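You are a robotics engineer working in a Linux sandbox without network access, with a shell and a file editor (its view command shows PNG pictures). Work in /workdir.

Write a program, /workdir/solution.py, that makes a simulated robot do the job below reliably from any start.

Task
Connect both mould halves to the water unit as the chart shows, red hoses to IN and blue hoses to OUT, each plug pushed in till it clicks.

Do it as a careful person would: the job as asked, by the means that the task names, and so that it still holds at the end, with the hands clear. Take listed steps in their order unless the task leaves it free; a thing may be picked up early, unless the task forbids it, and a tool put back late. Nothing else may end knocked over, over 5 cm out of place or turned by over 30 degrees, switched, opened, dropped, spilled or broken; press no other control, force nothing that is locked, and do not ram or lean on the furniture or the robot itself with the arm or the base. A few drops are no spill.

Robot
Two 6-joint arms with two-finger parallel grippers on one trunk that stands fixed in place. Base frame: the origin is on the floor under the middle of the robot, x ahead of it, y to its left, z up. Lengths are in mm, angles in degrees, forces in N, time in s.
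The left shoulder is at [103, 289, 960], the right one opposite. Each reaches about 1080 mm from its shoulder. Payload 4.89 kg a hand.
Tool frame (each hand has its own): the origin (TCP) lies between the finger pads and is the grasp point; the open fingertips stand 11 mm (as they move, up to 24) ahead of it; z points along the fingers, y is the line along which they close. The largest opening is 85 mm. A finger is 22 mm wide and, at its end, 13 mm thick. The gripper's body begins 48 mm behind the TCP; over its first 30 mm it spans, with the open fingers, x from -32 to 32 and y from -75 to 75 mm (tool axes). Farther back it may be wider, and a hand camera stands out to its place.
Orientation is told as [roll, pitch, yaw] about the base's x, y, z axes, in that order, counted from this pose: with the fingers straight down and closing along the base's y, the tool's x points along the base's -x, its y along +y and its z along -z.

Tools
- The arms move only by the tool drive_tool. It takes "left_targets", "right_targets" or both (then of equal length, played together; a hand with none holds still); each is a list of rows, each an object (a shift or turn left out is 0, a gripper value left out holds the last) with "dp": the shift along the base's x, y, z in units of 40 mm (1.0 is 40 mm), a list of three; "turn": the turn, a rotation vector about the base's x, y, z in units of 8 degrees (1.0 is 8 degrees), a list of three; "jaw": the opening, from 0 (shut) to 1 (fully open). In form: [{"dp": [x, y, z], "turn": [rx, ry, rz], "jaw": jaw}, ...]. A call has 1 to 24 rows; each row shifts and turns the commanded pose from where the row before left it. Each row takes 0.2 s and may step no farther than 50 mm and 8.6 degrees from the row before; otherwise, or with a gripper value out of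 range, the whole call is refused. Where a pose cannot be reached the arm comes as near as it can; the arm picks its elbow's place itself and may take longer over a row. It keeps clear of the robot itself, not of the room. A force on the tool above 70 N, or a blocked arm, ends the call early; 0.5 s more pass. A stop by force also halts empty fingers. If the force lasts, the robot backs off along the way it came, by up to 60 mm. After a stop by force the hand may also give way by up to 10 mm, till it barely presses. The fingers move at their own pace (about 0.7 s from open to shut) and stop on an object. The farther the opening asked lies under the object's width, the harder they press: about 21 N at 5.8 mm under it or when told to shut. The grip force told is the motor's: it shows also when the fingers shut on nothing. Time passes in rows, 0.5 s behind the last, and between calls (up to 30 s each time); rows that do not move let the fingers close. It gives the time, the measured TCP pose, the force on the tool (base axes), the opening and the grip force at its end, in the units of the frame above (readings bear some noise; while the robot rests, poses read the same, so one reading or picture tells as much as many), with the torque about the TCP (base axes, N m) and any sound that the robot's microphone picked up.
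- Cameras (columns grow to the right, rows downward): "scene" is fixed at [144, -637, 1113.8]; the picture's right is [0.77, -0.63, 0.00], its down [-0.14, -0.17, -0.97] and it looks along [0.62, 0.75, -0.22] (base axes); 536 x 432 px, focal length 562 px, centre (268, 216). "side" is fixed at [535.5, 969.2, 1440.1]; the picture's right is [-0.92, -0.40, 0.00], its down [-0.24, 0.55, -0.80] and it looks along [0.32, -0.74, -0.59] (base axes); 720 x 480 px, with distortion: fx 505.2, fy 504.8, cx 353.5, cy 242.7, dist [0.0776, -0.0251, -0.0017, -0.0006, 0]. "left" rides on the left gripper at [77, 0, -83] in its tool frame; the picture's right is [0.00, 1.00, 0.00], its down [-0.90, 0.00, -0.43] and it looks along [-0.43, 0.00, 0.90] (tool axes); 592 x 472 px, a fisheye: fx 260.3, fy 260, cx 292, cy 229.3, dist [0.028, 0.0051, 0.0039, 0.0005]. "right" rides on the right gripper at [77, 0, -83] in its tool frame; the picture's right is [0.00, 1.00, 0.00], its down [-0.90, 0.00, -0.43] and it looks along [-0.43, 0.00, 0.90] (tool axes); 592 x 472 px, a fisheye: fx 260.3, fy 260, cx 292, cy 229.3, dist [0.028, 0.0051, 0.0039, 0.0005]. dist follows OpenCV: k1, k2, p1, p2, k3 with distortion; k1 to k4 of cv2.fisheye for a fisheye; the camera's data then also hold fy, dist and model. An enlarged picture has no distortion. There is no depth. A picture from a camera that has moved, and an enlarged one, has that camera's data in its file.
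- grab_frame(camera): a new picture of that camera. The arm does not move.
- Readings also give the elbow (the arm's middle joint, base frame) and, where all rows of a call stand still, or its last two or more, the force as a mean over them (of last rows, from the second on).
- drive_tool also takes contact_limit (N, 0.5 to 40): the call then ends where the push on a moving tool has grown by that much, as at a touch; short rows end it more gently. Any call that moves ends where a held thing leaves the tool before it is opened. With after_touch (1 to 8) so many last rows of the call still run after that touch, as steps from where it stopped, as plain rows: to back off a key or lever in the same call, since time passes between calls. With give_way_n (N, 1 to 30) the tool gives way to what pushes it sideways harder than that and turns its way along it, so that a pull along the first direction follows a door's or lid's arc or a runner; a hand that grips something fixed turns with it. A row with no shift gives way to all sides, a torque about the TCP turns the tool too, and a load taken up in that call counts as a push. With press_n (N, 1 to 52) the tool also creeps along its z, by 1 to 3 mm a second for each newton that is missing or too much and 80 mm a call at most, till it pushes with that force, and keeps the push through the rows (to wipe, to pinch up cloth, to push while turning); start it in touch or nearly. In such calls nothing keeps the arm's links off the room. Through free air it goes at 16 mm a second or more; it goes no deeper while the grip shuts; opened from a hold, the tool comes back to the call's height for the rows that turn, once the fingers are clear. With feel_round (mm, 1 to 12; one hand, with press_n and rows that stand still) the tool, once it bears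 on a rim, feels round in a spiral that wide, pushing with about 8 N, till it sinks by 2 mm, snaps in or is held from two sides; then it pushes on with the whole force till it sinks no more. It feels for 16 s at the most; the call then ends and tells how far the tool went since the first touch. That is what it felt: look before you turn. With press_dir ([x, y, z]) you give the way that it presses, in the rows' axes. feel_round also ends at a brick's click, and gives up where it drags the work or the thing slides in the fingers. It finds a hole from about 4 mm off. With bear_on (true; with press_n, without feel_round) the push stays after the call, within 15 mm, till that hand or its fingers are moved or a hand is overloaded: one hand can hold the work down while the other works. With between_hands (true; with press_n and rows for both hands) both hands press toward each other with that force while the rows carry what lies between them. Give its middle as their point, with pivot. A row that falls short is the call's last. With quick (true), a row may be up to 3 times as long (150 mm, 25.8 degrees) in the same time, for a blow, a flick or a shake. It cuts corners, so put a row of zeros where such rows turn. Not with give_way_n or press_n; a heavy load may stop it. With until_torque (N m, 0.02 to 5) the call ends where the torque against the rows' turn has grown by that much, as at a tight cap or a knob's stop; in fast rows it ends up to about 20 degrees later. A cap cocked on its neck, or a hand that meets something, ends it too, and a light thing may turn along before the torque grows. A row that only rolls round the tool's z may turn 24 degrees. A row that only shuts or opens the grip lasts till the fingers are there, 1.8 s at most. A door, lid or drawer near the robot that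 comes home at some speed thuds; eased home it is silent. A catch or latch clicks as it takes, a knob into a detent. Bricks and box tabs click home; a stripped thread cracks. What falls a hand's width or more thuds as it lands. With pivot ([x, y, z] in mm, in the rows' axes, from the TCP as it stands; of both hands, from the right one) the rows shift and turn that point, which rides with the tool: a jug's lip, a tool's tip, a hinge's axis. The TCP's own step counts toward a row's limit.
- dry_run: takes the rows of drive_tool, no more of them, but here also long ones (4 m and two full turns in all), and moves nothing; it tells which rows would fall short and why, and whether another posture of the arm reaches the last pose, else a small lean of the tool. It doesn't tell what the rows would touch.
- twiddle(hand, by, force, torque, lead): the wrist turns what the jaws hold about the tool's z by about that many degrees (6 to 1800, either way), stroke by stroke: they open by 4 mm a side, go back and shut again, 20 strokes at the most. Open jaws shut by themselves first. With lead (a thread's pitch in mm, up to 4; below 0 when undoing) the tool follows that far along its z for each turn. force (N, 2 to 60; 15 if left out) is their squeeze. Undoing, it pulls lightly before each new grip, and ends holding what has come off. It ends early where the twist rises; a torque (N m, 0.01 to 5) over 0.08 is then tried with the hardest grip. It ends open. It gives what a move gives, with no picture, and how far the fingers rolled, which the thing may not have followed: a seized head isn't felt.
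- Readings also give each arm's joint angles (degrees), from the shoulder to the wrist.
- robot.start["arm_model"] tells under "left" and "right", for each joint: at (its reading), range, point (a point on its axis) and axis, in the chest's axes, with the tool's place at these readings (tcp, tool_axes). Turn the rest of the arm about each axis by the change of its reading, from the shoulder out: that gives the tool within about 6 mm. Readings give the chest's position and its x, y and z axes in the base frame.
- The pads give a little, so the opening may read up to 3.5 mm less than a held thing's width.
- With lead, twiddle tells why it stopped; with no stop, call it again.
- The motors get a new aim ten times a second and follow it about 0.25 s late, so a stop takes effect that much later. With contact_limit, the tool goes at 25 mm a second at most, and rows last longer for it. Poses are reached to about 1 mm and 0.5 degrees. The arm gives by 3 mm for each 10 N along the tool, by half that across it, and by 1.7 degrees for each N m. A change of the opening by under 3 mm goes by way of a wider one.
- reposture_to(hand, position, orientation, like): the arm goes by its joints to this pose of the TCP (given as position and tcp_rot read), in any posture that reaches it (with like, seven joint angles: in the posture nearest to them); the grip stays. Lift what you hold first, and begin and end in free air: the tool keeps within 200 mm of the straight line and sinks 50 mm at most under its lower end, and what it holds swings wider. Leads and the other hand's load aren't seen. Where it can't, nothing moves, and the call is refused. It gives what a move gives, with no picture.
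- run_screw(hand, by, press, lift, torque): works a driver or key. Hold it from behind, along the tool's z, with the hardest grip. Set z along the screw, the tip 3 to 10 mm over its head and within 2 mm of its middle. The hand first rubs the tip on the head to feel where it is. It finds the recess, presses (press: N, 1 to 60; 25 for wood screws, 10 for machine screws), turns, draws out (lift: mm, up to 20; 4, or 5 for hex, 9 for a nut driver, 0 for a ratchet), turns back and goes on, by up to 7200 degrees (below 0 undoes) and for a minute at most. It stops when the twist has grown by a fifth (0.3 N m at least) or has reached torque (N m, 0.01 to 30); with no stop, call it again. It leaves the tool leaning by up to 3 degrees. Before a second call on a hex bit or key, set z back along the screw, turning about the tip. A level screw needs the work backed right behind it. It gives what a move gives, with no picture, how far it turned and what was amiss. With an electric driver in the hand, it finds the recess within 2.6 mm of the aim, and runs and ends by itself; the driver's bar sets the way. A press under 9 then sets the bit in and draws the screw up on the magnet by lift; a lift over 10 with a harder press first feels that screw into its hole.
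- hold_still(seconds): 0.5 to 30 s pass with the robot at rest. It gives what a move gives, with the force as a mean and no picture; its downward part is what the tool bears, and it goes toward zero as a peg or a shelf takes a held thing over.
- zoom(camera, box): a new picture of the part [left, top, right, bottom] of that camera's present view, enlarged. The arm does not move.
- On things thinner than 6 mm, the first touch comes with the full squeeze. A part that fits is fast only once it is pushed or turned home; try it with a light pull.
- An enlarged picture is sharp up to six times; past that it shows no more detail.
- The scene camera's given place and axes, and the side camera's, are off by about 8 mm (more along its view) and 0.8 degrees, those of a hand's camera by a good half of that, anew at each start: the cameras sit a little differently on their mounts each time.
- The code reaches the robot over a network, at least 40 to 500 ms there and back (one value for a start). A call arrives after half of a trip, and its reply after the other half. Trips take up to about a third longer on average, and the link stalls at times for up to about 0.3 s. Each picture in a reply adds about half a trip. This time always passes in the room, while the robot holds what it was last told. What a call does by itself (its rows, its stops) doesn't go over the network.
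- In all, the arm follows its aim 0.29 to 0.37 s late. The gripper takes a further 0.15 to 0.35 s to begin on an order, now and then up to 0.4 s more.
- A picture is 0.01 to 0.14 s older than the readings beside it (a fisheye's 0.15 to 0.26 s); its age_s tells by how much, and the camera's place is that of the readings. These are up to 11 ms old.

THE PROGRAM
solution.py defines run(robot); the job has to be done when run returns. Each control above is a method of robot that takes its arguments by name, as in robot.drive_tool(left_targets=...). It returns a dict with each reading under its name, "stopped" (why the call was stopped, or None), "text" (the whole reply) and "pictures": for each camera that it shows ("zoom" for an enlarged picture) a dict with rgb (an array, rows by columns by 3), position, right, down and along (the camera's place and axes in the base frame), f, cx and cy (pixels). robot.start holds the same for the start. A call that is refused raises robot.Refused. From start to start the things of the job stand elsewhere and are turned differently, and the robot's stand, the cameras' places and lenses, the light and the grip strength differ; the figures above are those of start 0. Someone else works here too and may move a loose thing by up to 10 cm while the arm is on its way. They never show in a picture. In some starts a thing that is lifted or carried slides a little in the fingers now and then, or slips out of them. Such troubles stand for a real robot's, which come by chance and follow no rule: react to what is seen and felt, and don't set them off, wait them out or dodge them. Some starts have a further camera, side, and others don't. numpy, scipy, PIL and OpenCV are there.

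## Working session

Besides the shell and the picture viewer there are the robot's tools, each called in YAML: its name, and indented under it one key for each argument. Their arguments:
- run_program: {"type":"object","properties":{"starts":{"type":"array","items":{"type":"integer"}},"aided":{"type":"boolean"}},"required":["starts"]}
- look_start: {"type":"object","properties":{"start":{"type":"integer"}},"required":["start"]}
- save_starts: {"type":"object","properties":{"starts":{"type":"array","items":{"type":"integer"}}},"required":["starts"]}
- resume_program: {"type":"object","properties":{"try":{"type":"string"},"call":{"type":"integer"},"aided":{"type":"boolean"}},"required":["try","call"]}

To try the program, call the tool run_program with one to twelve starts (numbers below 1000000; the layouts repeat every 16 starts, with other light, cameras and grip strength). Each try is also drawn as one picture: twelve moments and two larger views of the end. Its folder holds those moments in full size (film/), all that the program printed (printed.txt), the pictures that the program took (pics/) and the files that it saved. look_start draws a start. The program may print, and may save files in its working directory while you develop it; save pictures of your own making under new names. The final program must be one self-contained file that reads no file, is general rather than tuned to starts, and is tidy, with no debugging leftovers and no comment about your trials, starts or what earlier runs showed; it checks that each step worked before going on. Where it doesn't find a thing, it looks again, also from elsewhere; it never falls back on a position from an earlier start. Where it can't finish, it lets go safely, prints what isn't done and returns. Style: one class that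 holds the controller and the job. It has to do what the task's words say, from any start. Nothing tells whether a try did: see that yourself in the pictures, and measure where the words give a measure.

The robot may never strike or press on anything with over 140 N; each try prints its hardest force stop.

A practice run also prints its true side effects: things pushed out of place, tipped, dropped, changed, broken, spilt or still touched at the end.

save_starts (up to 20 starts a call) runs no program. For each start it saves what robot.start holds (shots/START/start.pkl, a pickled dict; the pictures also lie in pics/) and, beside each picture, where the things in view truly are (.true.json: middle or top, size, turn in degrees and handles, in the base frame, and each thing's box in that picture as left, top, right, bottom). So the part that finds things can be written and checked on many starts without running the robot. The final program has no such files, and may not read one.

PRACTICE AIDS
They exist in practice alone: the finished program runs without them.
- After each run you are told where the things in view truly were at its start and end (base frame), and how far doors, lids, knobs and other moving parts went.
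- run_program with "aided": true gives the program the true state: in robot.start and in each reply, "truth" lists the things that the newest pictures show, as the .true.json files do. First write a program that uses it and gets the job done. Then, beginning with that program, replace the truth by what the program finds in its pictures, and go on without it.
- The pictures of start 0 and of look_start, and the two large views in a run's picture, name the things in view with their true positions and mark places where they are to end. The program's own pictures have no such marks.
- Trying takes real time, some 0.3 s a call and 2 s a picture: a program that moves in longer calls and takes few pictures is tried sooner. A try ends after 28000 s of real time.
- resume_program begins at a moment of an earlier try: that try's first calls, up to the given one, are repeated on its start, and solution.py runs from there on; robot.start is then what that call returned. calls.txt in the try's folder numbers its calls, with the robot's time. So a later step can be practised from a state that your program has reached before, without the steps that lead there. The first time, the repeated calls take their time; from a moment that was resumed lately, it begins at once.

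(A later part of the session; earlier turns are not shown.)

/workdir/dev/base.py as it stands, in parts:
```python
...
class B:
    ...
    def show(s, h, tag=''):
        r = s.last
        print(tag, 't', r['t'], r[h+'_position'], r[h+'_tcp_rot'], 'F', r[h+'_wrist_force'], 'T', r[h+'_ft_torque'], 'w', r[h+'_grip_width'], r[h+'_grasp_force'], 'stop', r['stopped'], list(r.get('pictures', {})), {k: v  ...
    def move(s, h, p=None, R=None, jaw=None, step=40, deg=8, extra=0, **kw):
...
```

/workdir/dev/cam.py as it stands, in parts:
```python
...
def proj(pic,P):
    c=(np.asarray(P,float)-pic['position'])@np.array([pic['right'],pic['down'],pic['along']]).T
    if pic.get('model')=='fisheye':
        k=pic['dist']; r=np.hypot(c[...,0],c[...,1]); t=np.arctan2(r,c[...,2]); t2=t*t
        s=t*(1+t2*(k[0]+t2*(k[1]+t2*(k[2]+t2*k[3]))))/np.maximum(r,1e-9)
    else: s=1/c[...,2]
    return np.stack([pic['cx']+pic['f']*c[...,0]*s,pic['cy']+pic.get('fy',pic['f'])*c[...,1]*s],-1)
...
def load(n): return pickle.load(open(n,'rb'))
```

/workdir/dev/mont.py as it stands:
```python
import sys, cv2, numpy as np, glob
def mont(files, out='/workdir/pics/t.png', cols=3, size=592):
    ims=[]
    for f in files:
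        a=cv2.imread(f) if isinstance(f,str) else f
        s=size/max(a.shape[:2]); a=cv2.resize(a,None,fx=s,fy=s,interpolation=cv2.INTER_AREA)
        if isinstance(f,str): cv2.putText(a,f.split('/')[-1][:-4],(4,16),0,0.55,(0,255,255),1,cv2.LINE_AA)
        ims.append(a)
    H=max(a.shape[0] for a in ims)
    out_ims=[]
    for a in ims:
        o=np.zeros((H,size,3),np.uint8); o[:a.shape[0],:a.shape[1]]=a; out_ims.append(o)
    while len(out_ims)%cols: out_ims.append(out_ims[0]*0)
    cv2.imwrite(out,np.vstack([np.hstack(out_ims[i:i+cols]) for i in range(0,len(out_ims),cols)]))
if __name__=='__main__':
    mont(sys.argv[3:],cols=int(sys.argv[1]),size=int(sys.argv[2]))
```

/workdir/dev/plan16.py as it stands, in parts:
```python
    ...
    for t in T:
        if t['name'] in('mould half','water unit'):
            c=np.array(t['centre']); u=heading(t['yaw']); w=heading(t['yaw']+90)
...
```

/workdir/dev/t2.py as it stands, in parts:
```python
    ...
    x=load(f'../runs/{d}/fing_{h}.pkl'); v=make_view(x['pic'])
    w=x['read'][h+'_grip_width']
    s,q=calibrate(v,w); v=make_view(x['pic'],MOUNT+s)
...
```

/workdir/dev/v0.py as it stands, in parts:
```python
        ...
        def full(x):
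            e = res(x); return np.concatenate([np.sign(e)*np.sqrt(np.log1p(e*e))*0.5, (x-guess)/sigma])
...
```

View /workdir/pics/t.png

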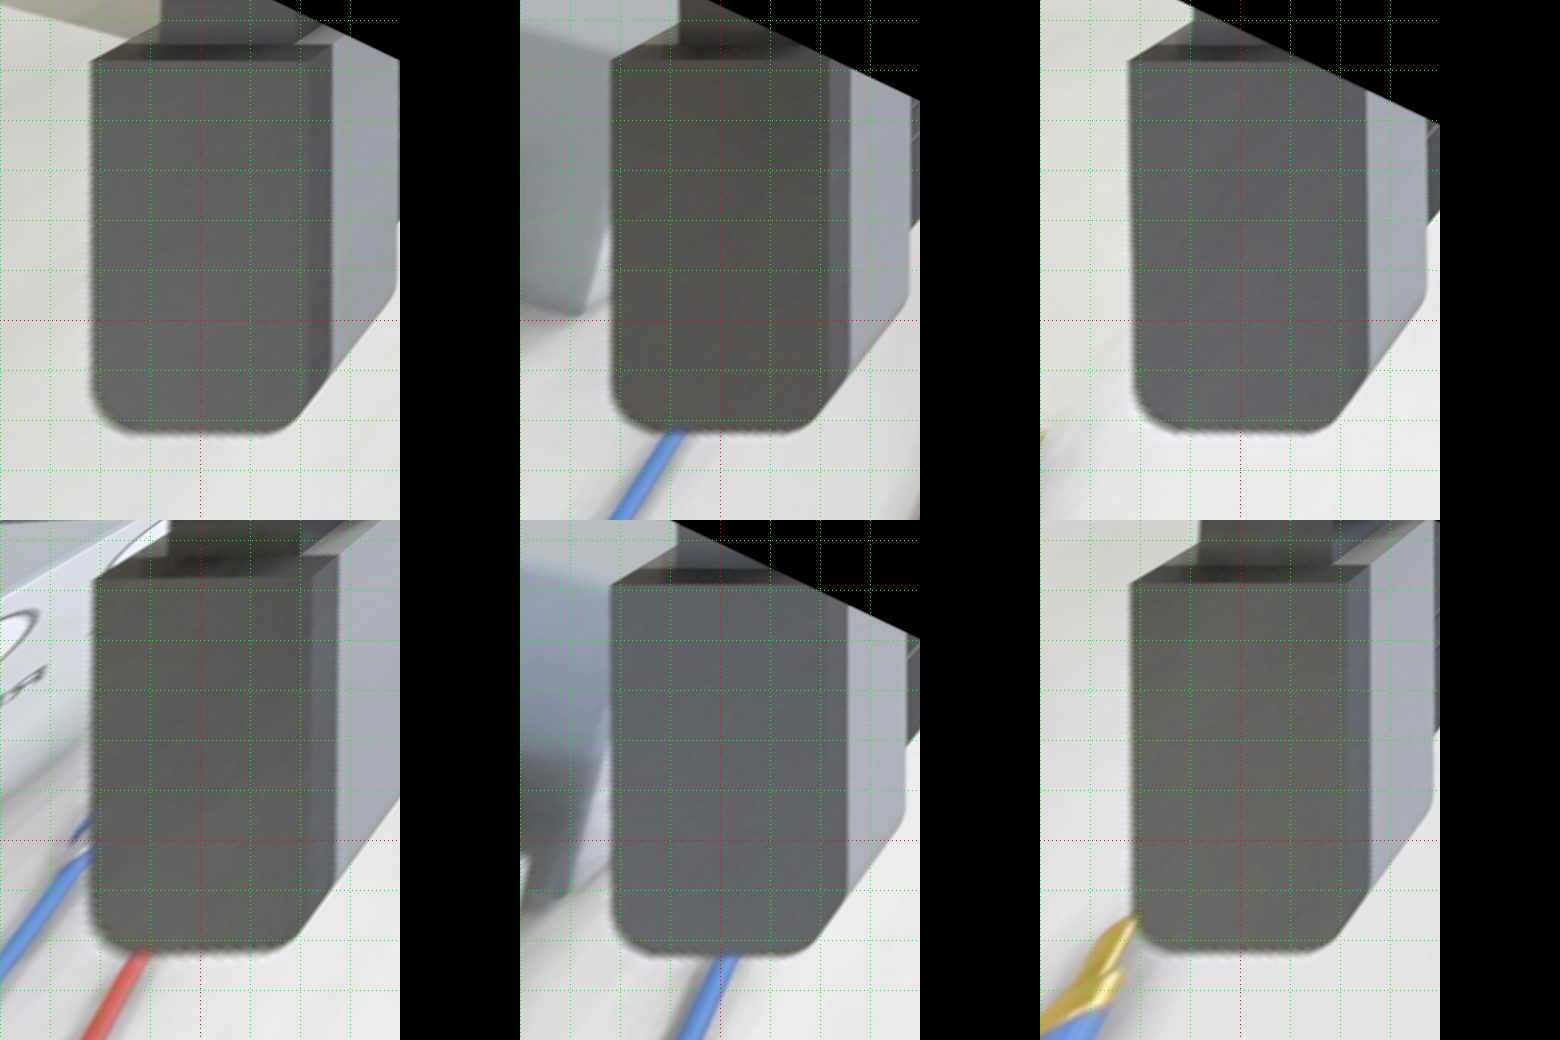

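```bash
mkdir -p /workdir/dev && cd /workdir/dev && cat > main.py <<'E'
"""Connects both mould halves to the water unit with four quick-coupling hoses.

Poses are 4 x 4 matrices in the base frame (mm, degrees). The x axis of a plug's
or a socket's frame points the way the plug goes in.
"""

from types import SimpleNamespace as Record

import cv2
import numpy as np
from scipy.ndimage import gaussian_filter1d
from scipy.optimize import least_squares
from scipy.spatial import cKDTree
from scipy.spatial.transform import Rotation


def frame(position=(0, 0, 0), yaw=0, pitch=0, roll=0):
    pose = np.eye(4)
    pose[:3, :3] = Rotation.from_euler('ZYX', [yaw, pitch, roll], degrees=True).as_matrix()
    pose[:3, 3] = position
    return pose


def place(pose, points):
    return np.asarray(points) @ pose[:3, :3].T + pose[:3, 3]


def local(pose, points):
    return (np.asarray(points) - pose[:3, 3]) @ pose[:3, :3]


def yaw_of(pose):
    return np.degrees(np.arctan2(pose[1, 0], pose[0, 0]))


def heading(yaw):
    yaw = np.radians(yaw)
    return np.stack([np.cos(yaw), np.sin(yaw), np.zeros_like(yaw)], -1)


def unit(vectors):
    return vectors / np.maximum(np.linalg.norm(vectors, axis=-1, keepdims=True), 1e-9)


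def ramp(value, low, high):
    return np.clip((value - low) / (high - low), 0, 1)


def grid(*axes):
    return np.stack(np.meshgrid(*axes, indexing='ij'), -1).reshape(-1, len(axes)).astype(float)


def block(*ranges):
    """Points that fill a block of the gripper and its mirror image."""
    points = grid(*(np.linspace(low, high, int((high - low) / 8) + 2) for low, high in ranges))
    return np.vstack([points, points * [1, -1, 1]])


UP = np.array([0., 0., 1.])
FINGERS_DOWN = np.diag([-1., 1., -1., 1.])
HANDS = {'left': 1, 'right': -1}

# The robot: hand camera and gripper in the tool frame.
CAMERA = np.array([76.6, 0., -83.5])
CAMERA_AXES = np.array([[0., 1., 0.], [-0.9028, 0., -0.4302], [-0.4302, 0., 0.9028]])
FINGERTIPS = np.vstack([block((-11, 11), (14, 21), (-14, 23.5)), block((-11, 11), (21, 28), (-14, 17.5))])
HAND_BODY = np.vstack([block((-13.5, 13.5), (20, 46), (-33, -15)), block((-13.5, 13.5), (50, 75), (-94, -33)),
                       block((-32, 32), (0, 42), (-150, -48)), block((-54, -30), (0, 14), (-123, -80)),
                       block((63, 98), (0, 14), (-117, -81))])
WRIST = np.array([0., 0., -242.])
SHOULDER = np.array([60., 420.])
WRIST_REACH = 895
STIFFNESS = 4.5

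# The equipment, with its sockets from left to right as the chart joins them.
BOXES = {'mould A': Record(size=(170, 200, 68), sockets=[('A', 'IN', 5), ('A', 'OUT', -55)]),
         'water unit': Record(size=(170, 220, 130), sockets=[('A', 'RETURN', 81), ('A', 'SUPPLY', 27),
                                                            ('B', 'SUPPLY', -27), ('B', 'RETURN', -81)]),
         'mould B': Record(size=(170, 200, 68), sockets=[('B', 'OUT', 55), ('B', 'IN', -5)])}
COLOUR = {'RETURN': 'blue', 'SUPPLY': 'red', 'OUT': 'blue', 'IN': 'red'}
SOCKET_HEIGHT = 32
PLUG_RADIUS = 9
TIP = 28
SEATED = 12

# The way a plug is handled.
GRIP = frame((-14, 0, 17.6), pitch=-25) @ FINGERS_DOWN
TOUCH_HEIGHT = 25.6
STANDOFF = 22
CARRY_HEIGHT = 62
SAFE_HEIGHT = 185

TINT = {'red': np.array([1., -1., 0.]), 'blue': np.array([-1., 0., 1.]),
        'brass': np.array([0., 1., -1.]), 'dark': np.full(3, -1 / 3)}


class Setback(Exception):
    """A step did not work out."""


class HoseFitter:
    def __init__(self, robot):
        self.robot = robot
        self.now = robot.start
        self.camera = dict.fromkeys(HANDS, CAMERA)
        self.boxes = {}
        self.sockets = []
        self.table = None
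        self.clicked = False

    # Pictures

    def make_view(self, hand, picture):
        """A white-balanced picture with its colour masks, its camera and the hand's pose."""
        axes = np.array([picture['right'], picture['down'], picture['along']], float)
        tool = np.eye(4)
        tool[:3, :3] = axes.T @ CAMERA_AXES
        tool[:3, 3] = picture['position'] - tool[:3, :3] @ CAMERA
        rgb = picture['rgb'].astype(np.float32) + 4
        grey = rgb[::4, ::4].reshape(-1, 3)
        grey = grey[grey.min(1) >= min(0.55, np.median(grey.min(1) / grey.max(1))) * grey.max(1)]
        rgb /= np.median(grey[grey[:, 1] >= np.median(grey[:, 1])], 0)
        soft = np.log(cv2.GaussianBlur(rgb, (0, 0), 0.7))
        warm, cold = soft[..., 0] - soft[..., 1], soft[..., 2] - soft[..., 1]
        lit = ramp(soft.max(2), -2.0, -1.6)
        masks = {'red': lit * ramp(warm + 0.3 * cold, 0.25, 0.55), 'blue': lit * ramp(cold - warm, 0.4, 0.75),
                 'brass': lit * ramp(-cold, 0.15, 0.5) * ramp(warm, 0.8, 0.55)}
        return Record(rgb=rgb, masks=masks, axes=axes, tool=tool, eye=place(tool, self.camera[hand]),
                      focal=np.array([picture['f'], picture.get('fy', picture['f'])]),
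                      centre=np.array([picture['cx'], picture['cy']]),
                      fisheye=[*picture['dist'][::-1], 1] if picture.get('model') == 'fisheye' else None,
                      opening=self.now[hand + '_grip_width'])

    def wide_view(self, hand):
        return self.make_view(hand, self.robot.grab_frame(camera=hand)['pictures'][hand])

    def close_view(self, hand, points, margin=8):
        """An enlarged picture of the given points."""
        lens = self.make_view(hand, self.robot.start['pictures'][hand])
        pixels = self.project(lens, place(lens.tool, local(self.pose(hand), points)))
        size = np.array(lens.rgb.shape[1::-1])
        half = np.clip(np.ptp(pixels, axis=0).max() / 2 + margin, size[0] / 12, size[1] / 2 - 1)
        middle = np.clip((pixels.min(0) + pixels.max(0)) / 2, half, size - half)
        box = [int(value) for value in (*(middle - half), *(middle + half))]
        return self.make_view(hand, self.robot.zoom(camera=hand, box=box)['pictures']['zoom'])

    @staticmethod
    def project(view, points):
        seen = (points - view.eye) @ view.axes.T
        if view.fisheye is None:
            scale = 1 / np.maximum(seen[..., 2], 1e-3)
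        else:
            radius = np.maximum(np.hypot(seen[..., 0], seen[..., 1]), 1e-9)
            angle = np.arctan2(radius, seen[..., 2])
            scale = angle * np.polyval(view.fisheye, angle ** 2) / radius
        return view.centre + view.focal * seen[..., :2] * scale[..., None]

    @staticmethod
    def rays(view, pixels):
        flat = (pixels - view.centre) / view.focal
        depth = np.ones(flat.shape[:-1])
        if view.fisheye is not None:
            radius = angle = np.maximum(np.linalg.norm(flat, axis=-1), 1e-9)
            for _ in range(6):
                angle = radius / np.polyval(view.fisheye, angle ** 2)
            depth = radius / np.tan(angle)
        return unit(np.concatenate([flat, depth[..., None]], -1)) @ view.axes

    def on_level(self, view, pixels, height):
        """Where the pixels' rays meet a level plane that high above the table."""
        rays = self.rays(view, pixels)
        return view.eye + rays * (self.table + height - view.eye[2]) / np.minimum(rays[..., 2:], -1e-3)

    @staticmethod
    def sample(image, pixels):
        flat = pixels.reshape(-1, 2).astype(np.float32)
        padded = np.pad(flat, ((0, -len(flat) % 1024), (0, 0))).reshape(-1, 1024, 2)
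        values = cv2.remap(image, padded, None, cv2.INTER_LINEAR)
        return values.reshape(-1, *image.shape[2:])[:len(flat)].reshape(pixels.shape[:-1] + image.shape[2:])

    def shows(self, view, colour, points):
        return self.sample(view.masks[colour], self.project(view, points))

    def in_sight(self, view, points):
        """Which points lie in the picture and not behind a finger."""
        pixels = self.project(view, points)
        free = np.all((pixels > 3) & (pixels < np.array(view.rgb.shape[1::-1]) - 4), 1)
        eye, points = local(view.tool, view.eye), local(view.tool, points)
        for x in (-11, 0, 11):
            cut = eye + (points - eye) * (x - eye[0]) / np.minimum(points[:, :1] - eye[0], -1e-6)
            free &= (points[:, 0] > x - 0.5) | (abs(cut[:, 1]) < view.opening / 2 - 0.4) | (cut[:, 2] > 24)
        return free

    # Fitting outlines

    def fit(self, view, guess, outline, sigma, reaches, starts=((),)):
        """Moves a frame until its outline lies on the picture's edges.

        outline(eye) lists lines as (points, a point inside, the tint that drops on the way out).
        sigma tells how well x, y, z, yaw and pitch of the guess are known; those left out stay fixed.
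        Gives the best pose from the starts and the share of the outline that it explains.
        """
        sigma = np.array(sigma, float)

        def pose(change):
            return guess @ frame(change[:3], *change[3:])

        def refine(change, reach):
            at = pose(change)
            lines = outline(local(at, view.eye))
            points = np.vstack([line for line, _, _ in lines])
            pixels, normals, offsets, weights, scale = self.find_edges(view, at, lines, reach)
            tolerance = max(0.15 * reach * scale, 0.5)

            def misses(change):
                moved = self.project(view, place(pose(change), points)) - pixels
                return weights * (np.sum(moved * normals, 1) - offsets) / tolerance

            def residuals(change):
                miss = misses(change)
                return np.append(0.5 * np.sign(miss) * np.sqrt(np.log1p(miss ** 2)), change / sigma)

            change = least_squares(residuals, change, x_scale=sigma, max_nfev=20).x
            seen = self.in_sight(view, place(at, points))
            found = (abs(misses(change)) < 2) & (weights > 0.3)
            return change, found.sum() / max(seen.sum(), 0.4 * len(points))

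        best, best_share = guess, -1
        for start in starts:
            change = np.pad(np.array(start, float), (0, len(sigma) - len(start)))
            for reach in reaches:
                change, share = refine(change, reach)
            if share > best_share:
                best, best_share = pose(change), share
            if share > 0.85:
                break
        return best, best_share

    def find_edges(self, view, pose, lines, reach):
        """The strongest edge of the right tint within reach (mm) of each outline point."""
        pixels, normals, tints = [], [], []
        for line, inside, tint in lines:
            seen = self.project(view, place(pose, line))
            normal = unit(np.gradient(seen, axis=0))[:, ::-1] * [1, -1]
            outward = np.sum(normal * (seen - self.project(view, place(pose, inside))))
            pixels.append(seen)
            normals.append(normal * np.sign(outward))
            tints.append(np.tile(tint, (len(line), 1)))
        pixels, normals, tints = np.vstack(pixels), np.vstack(normals), np.vstack(tints)
        points = place(pose, np.vstack([line for line, _, _ in lines]))
        scale = view.focal[0] / max(np.mean((points - view.eye) @ view.axes[2]), 50)
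        steps = np.arange(-reach * scale - 2, reach * scale + 2.1, 0.5)
        colours = self.sample(view.rgb, pixels[:, None] + steps[:, None] * normals[:, None])
        drop = -2 * gaussian_filter1d(np.einsum('nsc,nc->ns', colours, tints), 2.4, order=1, mode='nearest')
        peak = np.clip(drop.argmax(1), 1, len(steps) - 2)
        before, top, after = (drop[np.arange(len(peak)), peak + i] for i in (-1, 0, 1))
        offsets = steps[peak] + 0.5 * np.clip((before - after) / np.minimum(2 * (before + after) - 4 * top, -1e-9), -1, 1)
        weights = ramp(top, 0.006, 0.03) * (top >= np.maximum(before, after)) * self.in_sight(view, points)
        return pixels, normals, offsets, weights, scale

    def calibrate(self, hand):
        """Finds where the camera sits on the hand from the outline of the open fingers."""
        view = self.close_view(hand, place(self.pose(hand), grid((-11, 11), (-48, 48), (-22, 12))))
        edge = np.vstack([np.linspace((-11, -22), (-11, 5), 14), [(-10.6, 8.5), (-9.7, 9.9), (-8.3, 10.8)],
                          np.linspace((-6, 11.2), (6, 11.2), 8), [(8.3, 10.8), (9.2, 10.3)]])
        lines = [(np.insert(edge, 1, y, axis=1), (0, y, -5), TINT['dark'])
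                 for y in (-view.opening / 2, view.opening / 2)]
        view.opening = np.inf
        tool, share = self.fit(view, view.tool, lambda eye: lines, (8, 8, 8), (10, 6, 3, 1.5, 0.8),
                               [(0, 0, z) for z in (0, -6, 6, -12, 12)])
        if share > 0.6:
            self.camera[hand] = local(tool, view.eye)
        return share > 0.6

    def fit_rings(self, view, guess, rings, sigma, reaches, starts=((),)):
        """Fits socket rings, each given by its colour and its place along the face."""
        circle = heading(np.arange(0., 360, 10))[:, ::-1]
        lines = [((0, y, 0) + radius * circle, (0, y, 0), tint) for colour, y in rings
                 for radius, tint in ((14, TINT[colour]), (10.5, TINT['brass']), (5.3, -TINT['brass']))]
        return self.fit(view, guess, lambda eye: lines, sigma, reaches, starts)

    def fit_plug(self, view, guess, colour, sigma, starts, nose):
        """Fits a plug that is seen from above and behind; its nose counts if asked for."""
        tint, brass = TINT[colour], TINT['brass']

        def outline(eye):
            toward = unit(eye * [0, 1, 1])
            aside = np.cross((1, 0, 0), toward)

            def line(x, radius, angles, inside, tint, count=9):
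                x = np.linspace(*np.broadcast_to(x, 2), count)[:, None]
                angles = np.radians(np.linspace(*np.broadcast_to(angles, 2), count))[:, None]
                return x * [1, 0, 0] + radius * (np.cos(angles) * toward + np.sin(angles) * aside), (inside, 0, 0), tint

            lines = [line(6, 8.9, (-65, 65), 0, -brass, 15), line(-18, 6.3, (-85, 85), -20, -tint, 15),
                     line(-28, 4.5, (-70, 70), -29, tint)]
            for side in (-1, 1):
                lines.append(line(-18, 8.9, (95 * side, 130 * side), -18, tint))
                if nose:
                    lines += [line((-16, 4), 8.9, 85 * side, -6, tint), line((21, 27), 4, 88 * side, 24, brass, 5)]
            return lines + [line(TIP, 3.8, (-55, 55), 24, brass)] * nose

        return self.fit(view, guess, outline, sigma, (5, 3, 1.5, 0.8), starts)

    # Finding the sockets

    def find_rings(self, view):
        """Sockets in a picture: yellow discs with a red or blue rim, placed by their size."""
        count, labels, stats, _ = cv2.connectedComponentsWithStats((view.masks['brass'] > 0.3).astype(np.uint8))
        circle = heading(np.arange(0., 360, 15))[:, :2]
        rings = []
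        for label in range(1, count):
            if stats[label, 4] < 30 or stats[label, 2:4].max() > 120:
                continue
            moments = cv2.moments(cv2.convexHull(cv2.findNonZero((labels == label).astype(np.uint8))))
            if moments['m00'] < 30:
                continue
            middle = np.array([moments['m10'], moments['m01']]) / moments['m00']
            spread = np.array([[moments['mu20'], moments['mu11']], [moments['mu11'], moments['mu02']]])
            values, vectors = np.linalg.eigh(spread / moments['m00'])
            rim = circle @ (vectors * (2 * np.sqrt(values) + 0.5)).T
            for colour in ('red', 'blue'):
                tints = [self.sample(view.rgb, middle + k * rim) @ TINT[colour] for k in (0.7, 1.8, 1.1, 1.2, 1.3)]
                if np.mean(np.max(tints[2:], 0) - np.max(tints[:2], 0) > 0.04) < 0.75:
                    continue
                ray = self.rays(view, middle)
                width = np.ptp(self.rays(view, middle + rim) @ unit(np.cross(ray, UP)))
                guess = frame(view.eye + ray * 21 * ray[0] / np.hypot(*ray[:2]) / width)
                pose, share = self.fit_rings(view, guess, [(colour, 0)], (60, 60, 60, 30), (2, 1.5, 1))
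                if share > 0.6:
                    rings.append(Record(colour=colour, centre=pose[:3, 3], view=view))
        return rings

    def fit_box(self, name, rings, views):
        """The frame of a box's face, at the height of its sockets, from their rough places."""
        sockets = [(COLOUR[port], y) for _, port, y in BOXES[name].sockets]
        centres = np.array([ring.centre for ring in rings])
        view = min(views, key=lambda view: np.linalg.norm(view.eye - centres.mean(0)))
        rays = unit(centres - np.array([ring.view.eye for ring in rings]))
        centres = centres + rays * (centres[:, 2].mean() - centres[:, 2:]) / rays[:, 2:]
        along = centres[0] - centres[-1]
        guess = frame(centres.mean(0), np.degrees(np.arctan2(-along[0], along[1])))
        guess = guess @ frame((0, -np.mean([y for _, y in sockets]), 0))
        return self.fit_rings(view, guess, sockets, (20, 20, 20, 10), (6, 4, 2, 1))

    def survey(self):
        """Looks along the bench until all eight sockets are found."""
        ports = [port for box in BOXES.values() for _, port, _ in box.sockets]
        rings, views = [], []
        for x, y in ((700, 140), (720, 290), (720, -10), (660, 210), (760, 70), (620, 440), (620, -160)):
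            self.travel({hand: frame((x, y + 170 * side, 930), pitch=-35) @ FINGERS_DOWN
                         for hand, side in HANDS.items()}, jaw=85)
            for hand in HANDS:
                if self.camera[hand] is CAMERA and not self.calibrate(hand):
                    continue
                views.append(self.close_view(hand, place(self.pose(hand), [(40, -210, 200), (40, 210, 200)])))
                for ring in self.find_rings(views[-1]):
                    if all(abs(ring.centre[1] - other.centre[1]) > 25 for other in rings):
                        rings.append(ring)
            rings.sort(key=lambda ring: -ring.centre[1])
            calibrated = all(camera is not CAMERA for camera in self.camera.values())
            if calibrated and [ring.colour for ring in rings] == [COLOUR[port] for port in ports]:
                fits = [self.fit_box(name, group, views)
                        for name, group in zip(BOXES, (rings[:2], rings[2:6], rings[6:]))]
                if min(share for _, share in fits) > 0.6:
                    break
            if len(rings) >= len(ports):
                rings, views = [], []
        else:
            raise Setback('the sockets were not found')
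        self.boxes = {name: pose for name, (pose, _) in zip(BOXES, fits)}
        self.table = np.mean([pose[2, 3] for pose in self.boxes.values()]) - SOCKET_HEIGHT
        self.sockets = [Record(name=f'{port} {side}', side=side, port=port, colour=COLOUR[port], box=name, y=y,
                               filled=False, latched=False, tries=0)
                        for name, box in BOXES.items() for side, port, y in box.sockets]

    def mouth(self, socket):
        return self.boxes[socket.box] @ frame((0, socket.y, 0))

    def clearance(self, points):
        """How far the nearest of the points is from the boxes."""
        room = np.inf
        for name, face in self.boxes.items():
            half = np.array(BOXES[name].size) / 2
            out = abs(local(face, points) - (half[0], 0, half[2] - SOCKET_HEIGHT)) - half
            room = np.minimum(room, np.linalg.norm(np.maximum(out, 0), axis=-1) + np.minimum(out.max(-1), 0))
        return np.min(room)

    # Finding the hoses

    def plug_scores(self, view, colour, centres, yaws):
        """How well plugs at these places match: a coloured sleeve between a brass nose and a steel ferrule."""
        ahead = heading(yaws)[:, None]
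        toward = (view.eye - centres)[:, None]
        toward = unit(toward - ahead * np.sum(toward * ahead, -1, keepdims=True))
        aside = np.cross(toward, ahead)

        def share(colour, points):
            x, y, z = np.array(points, float).T[..., None]
            return self.shows(view, colour, centres[:, None] + x * ahead + y * aside + z * toward).mean(1)

        sleeve = share(colour, grid((-16, -11, -6, -1, 3), (-6.5, 0, 6.5), (7,)))
        nose = share('brass', [(9.5, -4, 7), (9.5, 0, 8), (9.5, 4, 7), (18, 0, 3), (22, 0, 3), (26, 0, 3)])
        hose = share(colour, [(-33, 0, 3), (-38, 0, 3)])
        ferrule = share(colour, [(-23, 0, 6), (-25, 0, 6)])
        flanks = share(colour, grid((-14, 0), (-13, 13), (0,))) + share('brass', grid((22, 27), (-9, 9), (0,)))
        return sleeve ** 2 * np.sqrt(nose) * (0.8 + 0.2 * hose) * (1 - 0.3 * ferrule) * (1 - 0.3 * flanks)

    def find_plugs(self, view):
        """The plugs that lie free in front of the boxes or beside them."""
        plugs = []
        filled = [self.project(view, place(self.mouth(socket), (-SEATED, 0, 0)))
                  for socket in self.sockets if socket.filled]
        for colour in ('red', 'blue'):
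            collars = (view.masks['brass'] > 0.3) & (cv2.dilate(view.masks[colour], np.ones((7, 7))) > 0.7)
            _, _, stats, middles = cv2.connectedComponentsWithStats(collars.astype(np.uint8))
            for collar in self.on_level(view, middles[1:][stats[1:, 4] >= 3], PLUG_RADIUS):
                if np.linalg.norm(collar - view.eye) > 650 or self.clearance(collar) < 0:
                    continue
                best = np.append(collar, 0)
                for step, turns in ((3, np.arange(-180, 180, 12)), (1, np.arange(-12, 13, 2))):
                    tries = best + grid(step * np.arange(-4, 5), step * np.arange(-4, 5), (0,), turns)
                    centres = tries[:, :3] - 9 * heading(tries[:, 3])
                    scores = self.plug_scores(view, colour, centres, tries[:, 3])
                    best, centre = tries[scores.argmax()], centres[scores.argmax()]
                pixel = self.project(view, centre)
                if scores.max() > 0.4 and all(np.linalg.norm(pixel - other) > 7 for other in filled):
                    plugs.append(Record(colour=colour, pose=frame(centre, best[3]), view=view, score=scores.max()))
        return plugs

    def trace(self, plug, ends):
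        """Follows the plug's hose; gives the cost and the line of the best way to each of the ends."""
        view, step, turns = plug.view, 8, np.arange(-24., 25, 6)
        goals = [self.on_level(view, self.project(view, place(end, [(-TIP - 4, 0, 0), (0, 0, 0)])), 5) for end in ends]
        paths = self.on_level(view, self.project(view, place(plug.pose, [[(-TIP - 2, 0, 0)]])), 5)
        yaws, costs = np.array([yaw_of(plug.pose) + 180]), np.zeros(1)
        ways = [(np.inf, None)] * len(ends)
        for length in range(step, 500, step):
            parents = np.repeat(np.arange(len(yaws)), len(turns))
            bends = np.tile(turns, len(yaws))
            yaws = yaws[parents] + bends
            points = paths[parents, -1] + step * heading(yaws)
            costs = costs[parents] + ramp(self.shows(view, plug.colour, points), 0.7, 0.1) + 0.4 * (bends / 24) ** 2
            order = np.argsort(costs)
            cells = np.round(np.column_stack([points[:, :2] / 3, yaws / 9]))[order]
            keep = order[np.sort(np.unique(cells, axis=0, return_index=True)[1])[:500]]
            paths = np.concatenate([paths[parents[keep]], points[keep, None]], 1)
            yaws, costs = yaws[keep], costs[keep]
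            for i, (rear, centre) in enumerate(goals):
                near = np.linalg.norm(paths[:, -1] - rear, axis=1) < 12
                near &= heading(yaws) @ unit(centre - rear) > 0.75
                if length > 260 and near.any() and costs[near][0] < ways[i][0]:
                    ways[i] = (costs[near][0], paths[near][0])
        return ways

    def find_hoses(self, views):
        """The free plugs, each with the socket that it is to go into."""
        seen = [plug for view in views for plug in self.find_plugs(view)]
        seen.sort(key=lambda plug: np.linalg.norm(plug.pose[:3, 3] - plug.view.eye) / 500 - plug.score)
        jobs = []
        for colour in ('red', 'blue'):
            filled = [socket for socket in self.sockets if socket.colour == colour and socket.filled]
            plugs = []
            for plug in seen:
                apart = [np.linalg.norm(plug.pose[:3, 3] - other.pose[:3, 3]) for other in plugs]
                if plug.colour == colour and min(apart, default=np.inf) > 17 and len(plugs) + len(filled) < 4:
                    plugs.append(plug)
            sides = [socket.side for socket in filled]
            halves = [socket for socket in filled if sides.count(socket.side) == 1]
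            ends = [plug.pose for plug in plugs] + [self.mouth(socket) @ frame((-SEATED, 0, 0)) for socket in halves]
            ways = sorted((cost, i, j, path) for i, plug in enumerate(plugs)
                          for j, (cost, path) in enumerate(self.trace(plug, ends)) if i != j and cost < 12)
            unpaired, loose = set(range(len(ends))), []
            for _, i, j, path in ways:
                if {i, j} <= unpaired:
                    unpaired -= {i, j}
                    plugs[i].path = path
                    if j < len(plugs):
                        plugs[j].path = path[::-1]
                        loose.append(sorted([plugs[i], plugs[j]], key=lambda plug: -plug.pose[1, 3]))
                    else:
                        jobs += zip([plugs[i]], self.free_sockets(colour, halves[j - len(plugs)].side))
            open_sides = [side for side in 'AB' if side not in sides]
            loose.sort(key=lambda pair: -pair[0].pose[1, 3] - pair[1].pose[1, 3])
            if len(loose) == 1 and len(open_sides) == 2:
                open_sides = 'A' if loose[0][0].path[:, 1].mean() > self.boxes['water unit'][1, 3] else 'B'
            for pair, side in zip(loose, open_sides):
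                jobs += zip(pair, self.free_sockets(colour, side))
        return jobs

    def free_sockets(self, colour, side):
        return [socket for socket in self.sockets if (socket.colour, socket.side, socket.filled) == (colour, side, False)]
E
cat > t3.py <<'E'
from main import *
from cam import load
import glob, pickle, time, sys
class Fake:
    def __init__(s,st): s.start=st
def job(d):
    j=HoseFitter(Fake(load(f'{d}/near_left.pkl')['read']))
    for h in HANDS:
        j.pose=lambda h: np.eye(4)
        j.close_view=lambda h,p: j.make_view(h,load(f'{d}/fing_{h}.pkl')['pic'])
        assert j.calibrate(h)
    views=[j.make_view(h,load(f'{d}/near_{h}.pkl')['pic']) for h in HANDS]
    rings=[]
    for v in views:
        for r in j.find_rings(v):
            if all(abs(r.centre[1]-o.centre[1])>25 for o in rings): rings.append(r)
    rings.sort(key=lambda r:-r.centre[1])
    T={ (t['name'],tuple(t['centre'])):t for h in HANDS for t in load(f'{d}/over_{h}.pkl')['read']['truth']}.values()
    tb=sorted([t for t in T if t['name'] in('mould half','water unit')],key=lambda t:-t['centre'][1])
    true={n:frame((*t['centre'][:2],772),t['yaw']+90)@frame((-85,0,0)) for n,t in zip(BOXES,tb)}
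    return j,views,rings,true,list(T)
if __name__=='__main__':
  E=[]
  for d in sorted(glob.glob('../runs/00[78]_start*')):
    t0=time.time()
    j,views,rings,true,T=job(d)
    s=''.join(r.colour[0] for r in rings)
    o=''
    if s=='rbbrrbbr':
        e=[]
        for n,g in zip(BOXES,(rings[:2],rings[2:6],rings[6:])):
            p,q=j.fit_box(n,g,views); D=np.linalg.inv(true[n])@p
            e.append([*D[:3,3],yaw_of(D)]); o+=' %s %.2f'%(np.round(e[-1],1),q)
        E.append(e)
    print(d[-2:],s,[(j.camera[h]-CAMERA).round(1) for h in HANDS],o,'%.1fs'%(time.time()-t0))
  print(np.mean(E,0).round(2),np.std(E,0).round(2))
E
python3 t3.py
```

```text
16 rbbrrbbr [array([-1.1,  0.4,  0. ]), array([-0.4,  6.5,  3.3])]  [ 1.1 -0.6 -2.2  1.1] 1.00 [ 1.8 -1.  -0.1 -0.1] 1.00 [-3.3 -0.4  1.7 -0.2] 1.00 1.7s
17 rbbrrbbr [array([ 1.1, -4. , -2.2]), array([-1.5, -4.8,  6.3])]  [-0.5 -1.6 -1.7  1.2] 0.96 [-2.5  0.5 -1.5  0.6] 0.96 [-5.4  1.1  0.8  0.5] 1.00 1.8s
18 rbbrrbbr [array([-0.1,  0.3,  3.4]), array([ 4.4, -0.9, -5.5])]  [-1.1  0.9 -0.1 -0. ] 1.00 [ 1.8 -2.7 -2.5  0.3] 1.00 [-3.6 -0.4  1.1  0.5] 1.00 1.4s
19 rbbrrbbr [array([ 7.4,  0. , -3.4]), array([-0.3, -0.9,  8.9])]  [-1.1  1.1  0.2  0.7] 1.00 [-7.5  8.8  5.5 -4.3] 0.21 [ 0.1 -2.8  3.5  0.1] 0.91 1.5s
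20 rbbrrbbr [array([ 2.1, -1. , -3.2]), array([ 0.9, -2.3, -3.4])]  [-1.1  0.1  0.9 -0.6] 0.95 [ 1.2 -0.8  1.6  0.4] 1.00 [ 3.3 -0.6  1.2  0.4] 0.98 1.3s
21 rbbrrbbr [array([-4.8,  2.2,  8.3]), array([ 1.9,  0.5, -4.9])]  [ 0.8 -0.2  0.3 -0.3] 0.99 [-2.6 -0.5  1.6 -0. ] 0.99 [-0.8  0.3  0.4 -0.2] 0.97 1.0s
22 rbbrrbbr [array([-1.2,  3.9,  5.2]), array([ 0.8, -2.2, -2.4])]  [-1.  -2.   0.4  0.2] 0.97 [-1.1  0.5  0.5 -0.6] 1.00 [-1.9  0.4  1.5 -0.4] 1.00 1.3s
23 rbbrrbbr [array([-8.1, -0.9,  3.6]), array([ 3.6,  3.2, -5.7])]  [-1.8  0.7 -1.6  0. ] 1.00 [-1.6  0.6 -1.4 -0.2] 1.00 [-4.4  0.7  0.4  2. ] 0.92 1.3s
24 rbbrrbbr [array([-3.4, -2.1,  5.2]), array([ 0.4, -3.9,  0.5])]  [-0.8 -2.4 -0.6  1.2] 1.00 [-2.  -0.7  1.7  0.7] 1.00 [2.7 0.1 1.5 2.1] 0.94 1.7s
25 rbbrrbbr [array([-3.4,  3.2,  0.4]), array([-2.5, -2.3, 11.3])]  [ 0.6 -0.8  0.4 -0.7] 1.00 [-1.2 -1.5  0.9  0. ] 0.97 [-2.7 -0.6  1.  -1. ] 1.00 1.2s
26 rbbrrbbr [array([ 3.2,  3.8, -1.6]), array([-0.6, -2. , -1.6])]  [ 1.1 -1.4  0.4  0.1] 1.00 [ 0.8 -0.9  0.5 -0.1] 1.00 [-4.3 -0.1  0.1 -0.3] 1.00 1.1s
27 rbbrrbbr [array([ 4. , -4.4, -5.3]), array([0.6, 1.3, 2.4])]  [ 0.4 -0.6  0.1  1.1] 0.97 [-2.5 -2.   0.2 -0.3] 0.97 [-3.8 -0.2 -0.6 -1. ] 0.96 1.1s
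28 rbbrrbb [array([ 1.8,  0.8, -1.8]), array([-4.6, -1.9,  1.8])]  1.0s
29 rbbrrbbr [array([3.5, 3. , 1.8]), array([-1.9, -0.9,  6.1])]  [ 0.4 -1.2  2.3 -0.4] 1.00 [-4.3  1.3  0.6  0.5] 0.99 [-5.1  2.4  0.3 -0.2] 0.98 1.1s
30 rbbrrbbr [array([-2.8, -1.6, -1.2]), array([-0.6,  0.6, -3.2])]  [-1.4 -1.8 -0.3  0.9] 1.00 [-2.8  0.9 -1.8 -0.2] 1.00 [ 1.8  0.9 -4.8 -0.6] 0.85 1.0s
31 rbbrrbbr [array([-2.1, -3.2,  0.3]), array([ 3.2, -3.7, -6.2])]  [-1.9 -0.2  0.2  2.1] 1.00 [-1.5 -0.9  1.7 -0. ] 0.98 [-0.9 -1.2  0.2 -1.3] 0.93 1.4s
[[-0.43 -0.67 -0.08  0.43]
 [-1.6   0.1   0.5  -0.23]
 [-1.89 -0.02  0.56  0.03]] [[1.   1.04 1.09 0.78]
 [2.36 2.54 1.88 1.13]
 [2.73 1.13 1.7  0.95]]
```

```bash
cd /workdir/dev && python3 - <<'E'
s=open('main.py').read()
s=s.replace("""    def fit_box(self, name, rings, views):""","""    def fit_box(self, name, rings, views, height):""")
s=s.replace("(centres[:, 2].mean() - centres[:, 2:])","(height - centres[:, 2:])")
s=s.replace("""                fits = [self.fit_box(name, group, views)
""","""                height = np.median([ring.centre[2] for ring in rings])
                fits = [self.fit_box(name, group, views, height)
""")
open('main.py','w').write(s)
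s=open('t3.py').read()
s=s.replace("j.fit_box(n,g,views)","j.fit_box(n,g,views,np.median([r.centre[2] for r in rings]))")
open('t3.py','w').write(s)
E
python3 t3.py | sed -n '4p;17,30p' | cut -c1-250
cat > t4.py <<'E'
from t3 import *
from mont import mont
def setup(j,true):
    j.boxes=true; j.table=740
    j.sockets=[Record(name=f'{port} {side}', side=side, port=port, colour=COLOUR[port], box=name, y=y, filled=False) for name, box in BOXES.items() for side, port, y in box.sockets]
if __name__=='__main__':
  E=[]
  for d in sorted(glob.glob('../runs/00[78]_start*')):
    j,_,_,true,T=job(d); setup(j,true)
    views=[j.make_view(h,load(f'{d}/over_{h}.pkl')['pic']) for h in HANDS]
    t0=time.time(); jobs=j.find_hoses(views); dt=time.time()-t0
    o=[]
    for p,s in jobs:
        t=min([t for t in T if t['name']==p.colour+' hose plug'],key=lambda t:np.linalg.norm(t['centre']-p.pose[:3,3]))
        D=np.linalg.inv(frame(t['centre'],t['yaw']+90))@p.pose; E.append([*D[:2,3],yaw_of(D)])
        o.append('%s%s y%.0f %.2f L%d'%(s.port[:2],s.side,p.pose[1,3],p.score,len(p.path)*8))
    allp=[p.score for v in views for p in j.find_plugs(v)]
    print(d[-2:],len(jobs),len(allp),'%.1fs'%dt,' | '.join(o))
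  print(np.mean(E,0),np.std(E,0),np.abs(E).max(0))
E
python3 t4.py
```

```text
19 rbbrrbbr [array([ 7.4,  0. , -3.4]), array([-0.3, -0.9,  8.9])]  [-1.1  1.1  0.2  0.7] 1.00 [-7.9  8.6  5.6 -4.4] 0.22 [ 0.2 -2.8  3.4  0.2] 0.91 0.9s
[[-0.43 -0.68 -0.08  0.43]
 [-1.33  0.67  0.72 -0.48]
 [-1.84 -0.02  0.54  0.03]] [[1.   1.05 1.09 0.78]
 [3.03 2.79 1.73 1.39]
 [2.73 1.13 1.69 0.95]]
16 8 12 3.6s INA y519 0.88 L376 | SUA y128 0.91 L376 | SUB y104 0.93 L376 | INB y-288 0.98 L376 | OUA y533 0.49 L320 | REA y195 0.63 L320 | REB y90 0.69 L320 | OUB y-248 0.67 L320
17 8 12 3.6s INA y498 0.98 L376 | SUA y105 0.97 L376 | SUB y47 1.00 L376 | INB y-343 0.95 L376 | OUA y544 0.69 L320 | REA y205 0.81 L320 | REB y119 0.73 L312 | OUB y-220 0.81 L312
18 8 11 3.6s INA y501 0.93 L376 | SUA y113 0.92 L376 | SUB y25 0.95 L376 | INB y-368 0.94 L376 | OUA y486 0.65 L312 | REA y150 0.62 L312 | REB y-3 0.75 L320 | OUB y-343 0.53 L320
19 8 10 3.3s INA y600 0.93 L376 | SUA y209 0.94 L376 | SUB y88 0.90 L376 | INB y-300 0.96 L376 | OUA y593 0.46 L312 | REA y256 0.71 L312 | REB y38 0.67 L320 | OUB y-302 0.49 L320
20 8 11 3.6s INA y536 0.99 L376 | SUA y154 0.97 L376 | SUB y97 0.92 L376 | INB y-294 0.93 L376 | OUA y546 0.60 L312 | REA y213 0.72 L312 | REB y73 0.63 L320 | OUB y-264 0.47 L320
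21 8 12 2.9s INA y484 0.98 L368 | SUA y94 0.91 L368 | SUB y54 0.98 L376 | INB y-338 0.95 L376 | OUA y508 0.72 L312 | REA y171 0.76 L312 | REB y26 0.83 L312 | OUB y-312 0.61 L312
22 8 12 3.3s INA y553 0.94 L376 | SUA y163 0.97 L376 | SUB y138 0.94 L376 | INB y-254 0.96 L376 | OUA y577 0.63 L312 | REA y241 0.73 L312 | REB y77 0.71 L312 | OUB y-260 0.68 L312
23 6 11 2.9s INA y500 0.97 L368 | SUA y110 0.99 L368 | SUB y192 0.97 L376 | INB y-205 0.98 L376 | REB y53 0.65 L320 | OUB y-287 0.59 L320
24 8 12 3.4s INA y568 0.90 L376 | SUA y177 0.98 L376 | SUB y217 0.83 L376 | INB y-178 0.98 L376 | OUA y541 0.57 L312 | REA y204 0.81 L312 | REB y33 0.68 L320 | OUB y-306 0.51 L320
25 8 12 3.5s INA y575 0.94 L376 | SUA y185 0.99 L376 | SUB y98 0.96 L376 | INB y-293 0.97 L376 | OUA y531 0.67 L312 | REA y194 0.81 L312 | REB y48 0.74 L312 | OUB y-289 0.64 L312
26 6 11 3.5s INA y622 0.93 L376 | SUA y239 0.97 L376 | SUB y251 0.95 L384 | INB y-143 0.97 L384 | REB y164 0.58 L320 | OUB y-173 0.70 L320
27 8 12 4.0s INA y587 0.94 L376 | SUA y194 0.96 L376 | SUB y108 0.97 L376 | INB y-286 0.97 L376 | OUA y576 0.49 L320 | REA y246 0.76 L320 | REB y56 0.82 L320 | OUB y-273 0.62 L320
28 8 10 3.9s INA y482 0.92 L376 | SUA y88 0.80 L376 | SUB y68 0.94 L376 | INB y-313 0.93 L376 | OUA y543 0.44 L312 | REA y206 0.64 L312 | REB y10 0.74 L320 | OUB y-329 0.49 L320
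29 8 12 4.0s INA y523 0.99 L368 | SUA y136 0.98 L368 | SUB y-1 0.99 L376 | INB y-374 0.86 L376 | OUA y552 0.70 L312 | REA y215 0.81 L312 | REB y119 0.70 L312 | OUB y-206 0.78 L312
30 8 10 3.1s INA y577 0.90 L376 | SUA y187 0.99 L376 | SUB y76 0.97 L376 | INB y-315 0.91 L376 | OUA y541 0.60 L312 | REA y203 0.64 L312 | REB y43 0.72 L312 | OUB y-294 0.48 L312
31 8 12 3.3s INA y386 0.96 L376 | SUA y-4 0.93 L376 | SUB y149 0.87 L376 | INB y-242 0.93 L376 | OUA y493 0.61 L312 | REA y155 0.60 L312 | REB y73 0.56 L320 | OUB y-266 0.53 L320
[-2.9062935  -0.64356442 -0.33064516] [2.36347304 1.95670792 1.63491035] [11.11415973  4.5599217   6.        ]
```

```bash
cd /workdir/dev && cat > t5.py <<'E'
from t3 import *
from mont import mont
j,views,rings,true,T=job('../runs/007_start19')
for r in rings: print(r.colour,r.centre.round(1),r.view is views[0])
print(true['water unit'][:3,3])
x=load('../runs/005_start0/f85.pkl')
j=HoseFitter(Fake(x['read'])); j.pose=lambda h: np.eye(4); j.close_view=lambda h,p: j.make_view(h,x['pic']); print(j.calibrate('left'),j.camera['left']-CAMERA)
x=load('../runs/003_start0/ahover.pkl'); j.now=x['read']; v=j.make_view('left',x['pic'])
tr=[t for t in x['read']['truth'] if t['name']=='blue hose plug']; print(tr)
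g=frame((811,194,749),-55)
def draw(j,v,pose,lines,k=2):
    im=cv2.resize(np.clip(v.rgb*150,0,255).astype(np.uint8)[...,::-1],None,fx=k,fy=k,interpolation=cv2.INTER_CUBIC)
    for l,_,_ in lines:
        P=place(pose,l)
        for p,s in zip(j.project(v,P),j.in_sight(v,P)): cv2.circle(im,tuple(((p+.5)*k).astype(int)),1,(0,255,0) if s else (255,0,255),-1)
    return im
fe=j.find_edges; last={}
def spy(view,pose,lines,reach):
    r=fe(view,pose,lines,reach); last.update(pose=pose,lines=lines,r=r); return r
j.find_edges=spy
def rep():
    _,_,off,w,sc=last['r']; i=0;o=[]
    for l,_,_ in last['lines']:
        o.append('%.2f(%.1f)'%(np.sum((off*w)[i:i+len(l)])/max(w[i:i+len(l)].sum(),1e-6)/sc,w[i:i+len(l)].mean())); i+=len(l)
    print(' '.join(o))
p,q=j.fit_plug(v,g,'blue',(6,6,.3,8,.3),[()],True); print(q,local(g,p[:3,3]),yaw_of(p)); rep()
ims=[draw(j,v,p,last['lines'],3)[200:1200,450:1450]]
for f,c in (('003_start0/aprez','blue'),('006_start0/cpre','red')):
    x=load(f'../runs/{f}.pkl'); j.now=x['read']; v=j.make_view('left',x['pic'])
    g=v.tool@np.linalg.inv(GRIP)
    p,q=j.fit_plug(v,g,c,(4,1,3,2,6),[()],False); D=np.linalg.inv(g)@p; print(q,D[:3,3],Rotation.from_matrix(D[:3,:3]).as_euler('ZYX',degrees=True)); rep()
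    ims.append(draw(j,v,p,last['lines'])[50:1050,100:1100])
mont(ims,cols=3,size=660)
E
python3 t5.py
```

```text
red [869.  394.6 773.1] True
blue [863.5 333.7 775.9] True
blue [856.1 224.  774.5] True
red [854.3 171.9 775.1] True
red [851.4 121.3 776.1] True
blue [858.3  64.8 773.1] True
blue [938.4 -30.3 772.2] False
red [891.8 -79.1 779.1] False
[863. 140. 772.]
True [ 1.12298856 -6.19879742  5.63599926]
[{'name': 'blue hose plug', 'centre': [811.0, 194.0, 749.0], 'size': [18.0, 18.0, 56.0], 'yaw': -145.0, 'tilt': 90, 'foot_top_z': [740.0, 758.0]}, {'name': 'blue hose plug', 'centre': [831.0, 535.0, 749.0], 'size': [18.0, 18.0, 56.0], 'yaw': -41.0, 'tilt': 90, 'foot_top_z': [740.0, 758.0]}, {'name': 'blue hose plug', 'centre': [818.0, 94.0, 749.0], 'size': [18.0, 18.0, 56.0], 'yaw': -34.0, 'tilt': 90, 'foot_top_z': [740.0, 758.0]}, {'name': 'blue hose plug', 'centre': [844.0, -247.0, 749.0], 'size': [18.0, 18.0, 56.0], 'yaw': -138.0, 'tilt': 90, 'foot_top_z': [740.0, 758.0]}]
0.46808510638297873 [-0.48433959  0.65914162  0.01020629] -55.550425838293144
-0.91(1.0) -0.17(1.0) -0.26(1.0) -0.80(0.9) 0.02(1.0) 0.38(1.0) -0.75(0.9) 0.06(1.0) 0.28(1.0) 0.06(1.0)
0.7368421052631579 [-0.18887691  0.42815127 -4.70135204] [-8.42407973e-01 -1.62726915e+00 -4.96961669e-17]
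-0.02(0.9) 0.02(1.0) -0.22(1.0) -0.09(1.0) -0.01(1.0)
0.6607142857142857 [ 2.65128805  0.54119685 -3.26049228] [ 2.96751405e-01 -7.32033918e-01  2.48480834e-17]
-0.02(0.9) 0.11(0.6) -0.27(1.0) -0.11(0.8) -0.09(1.0)
```

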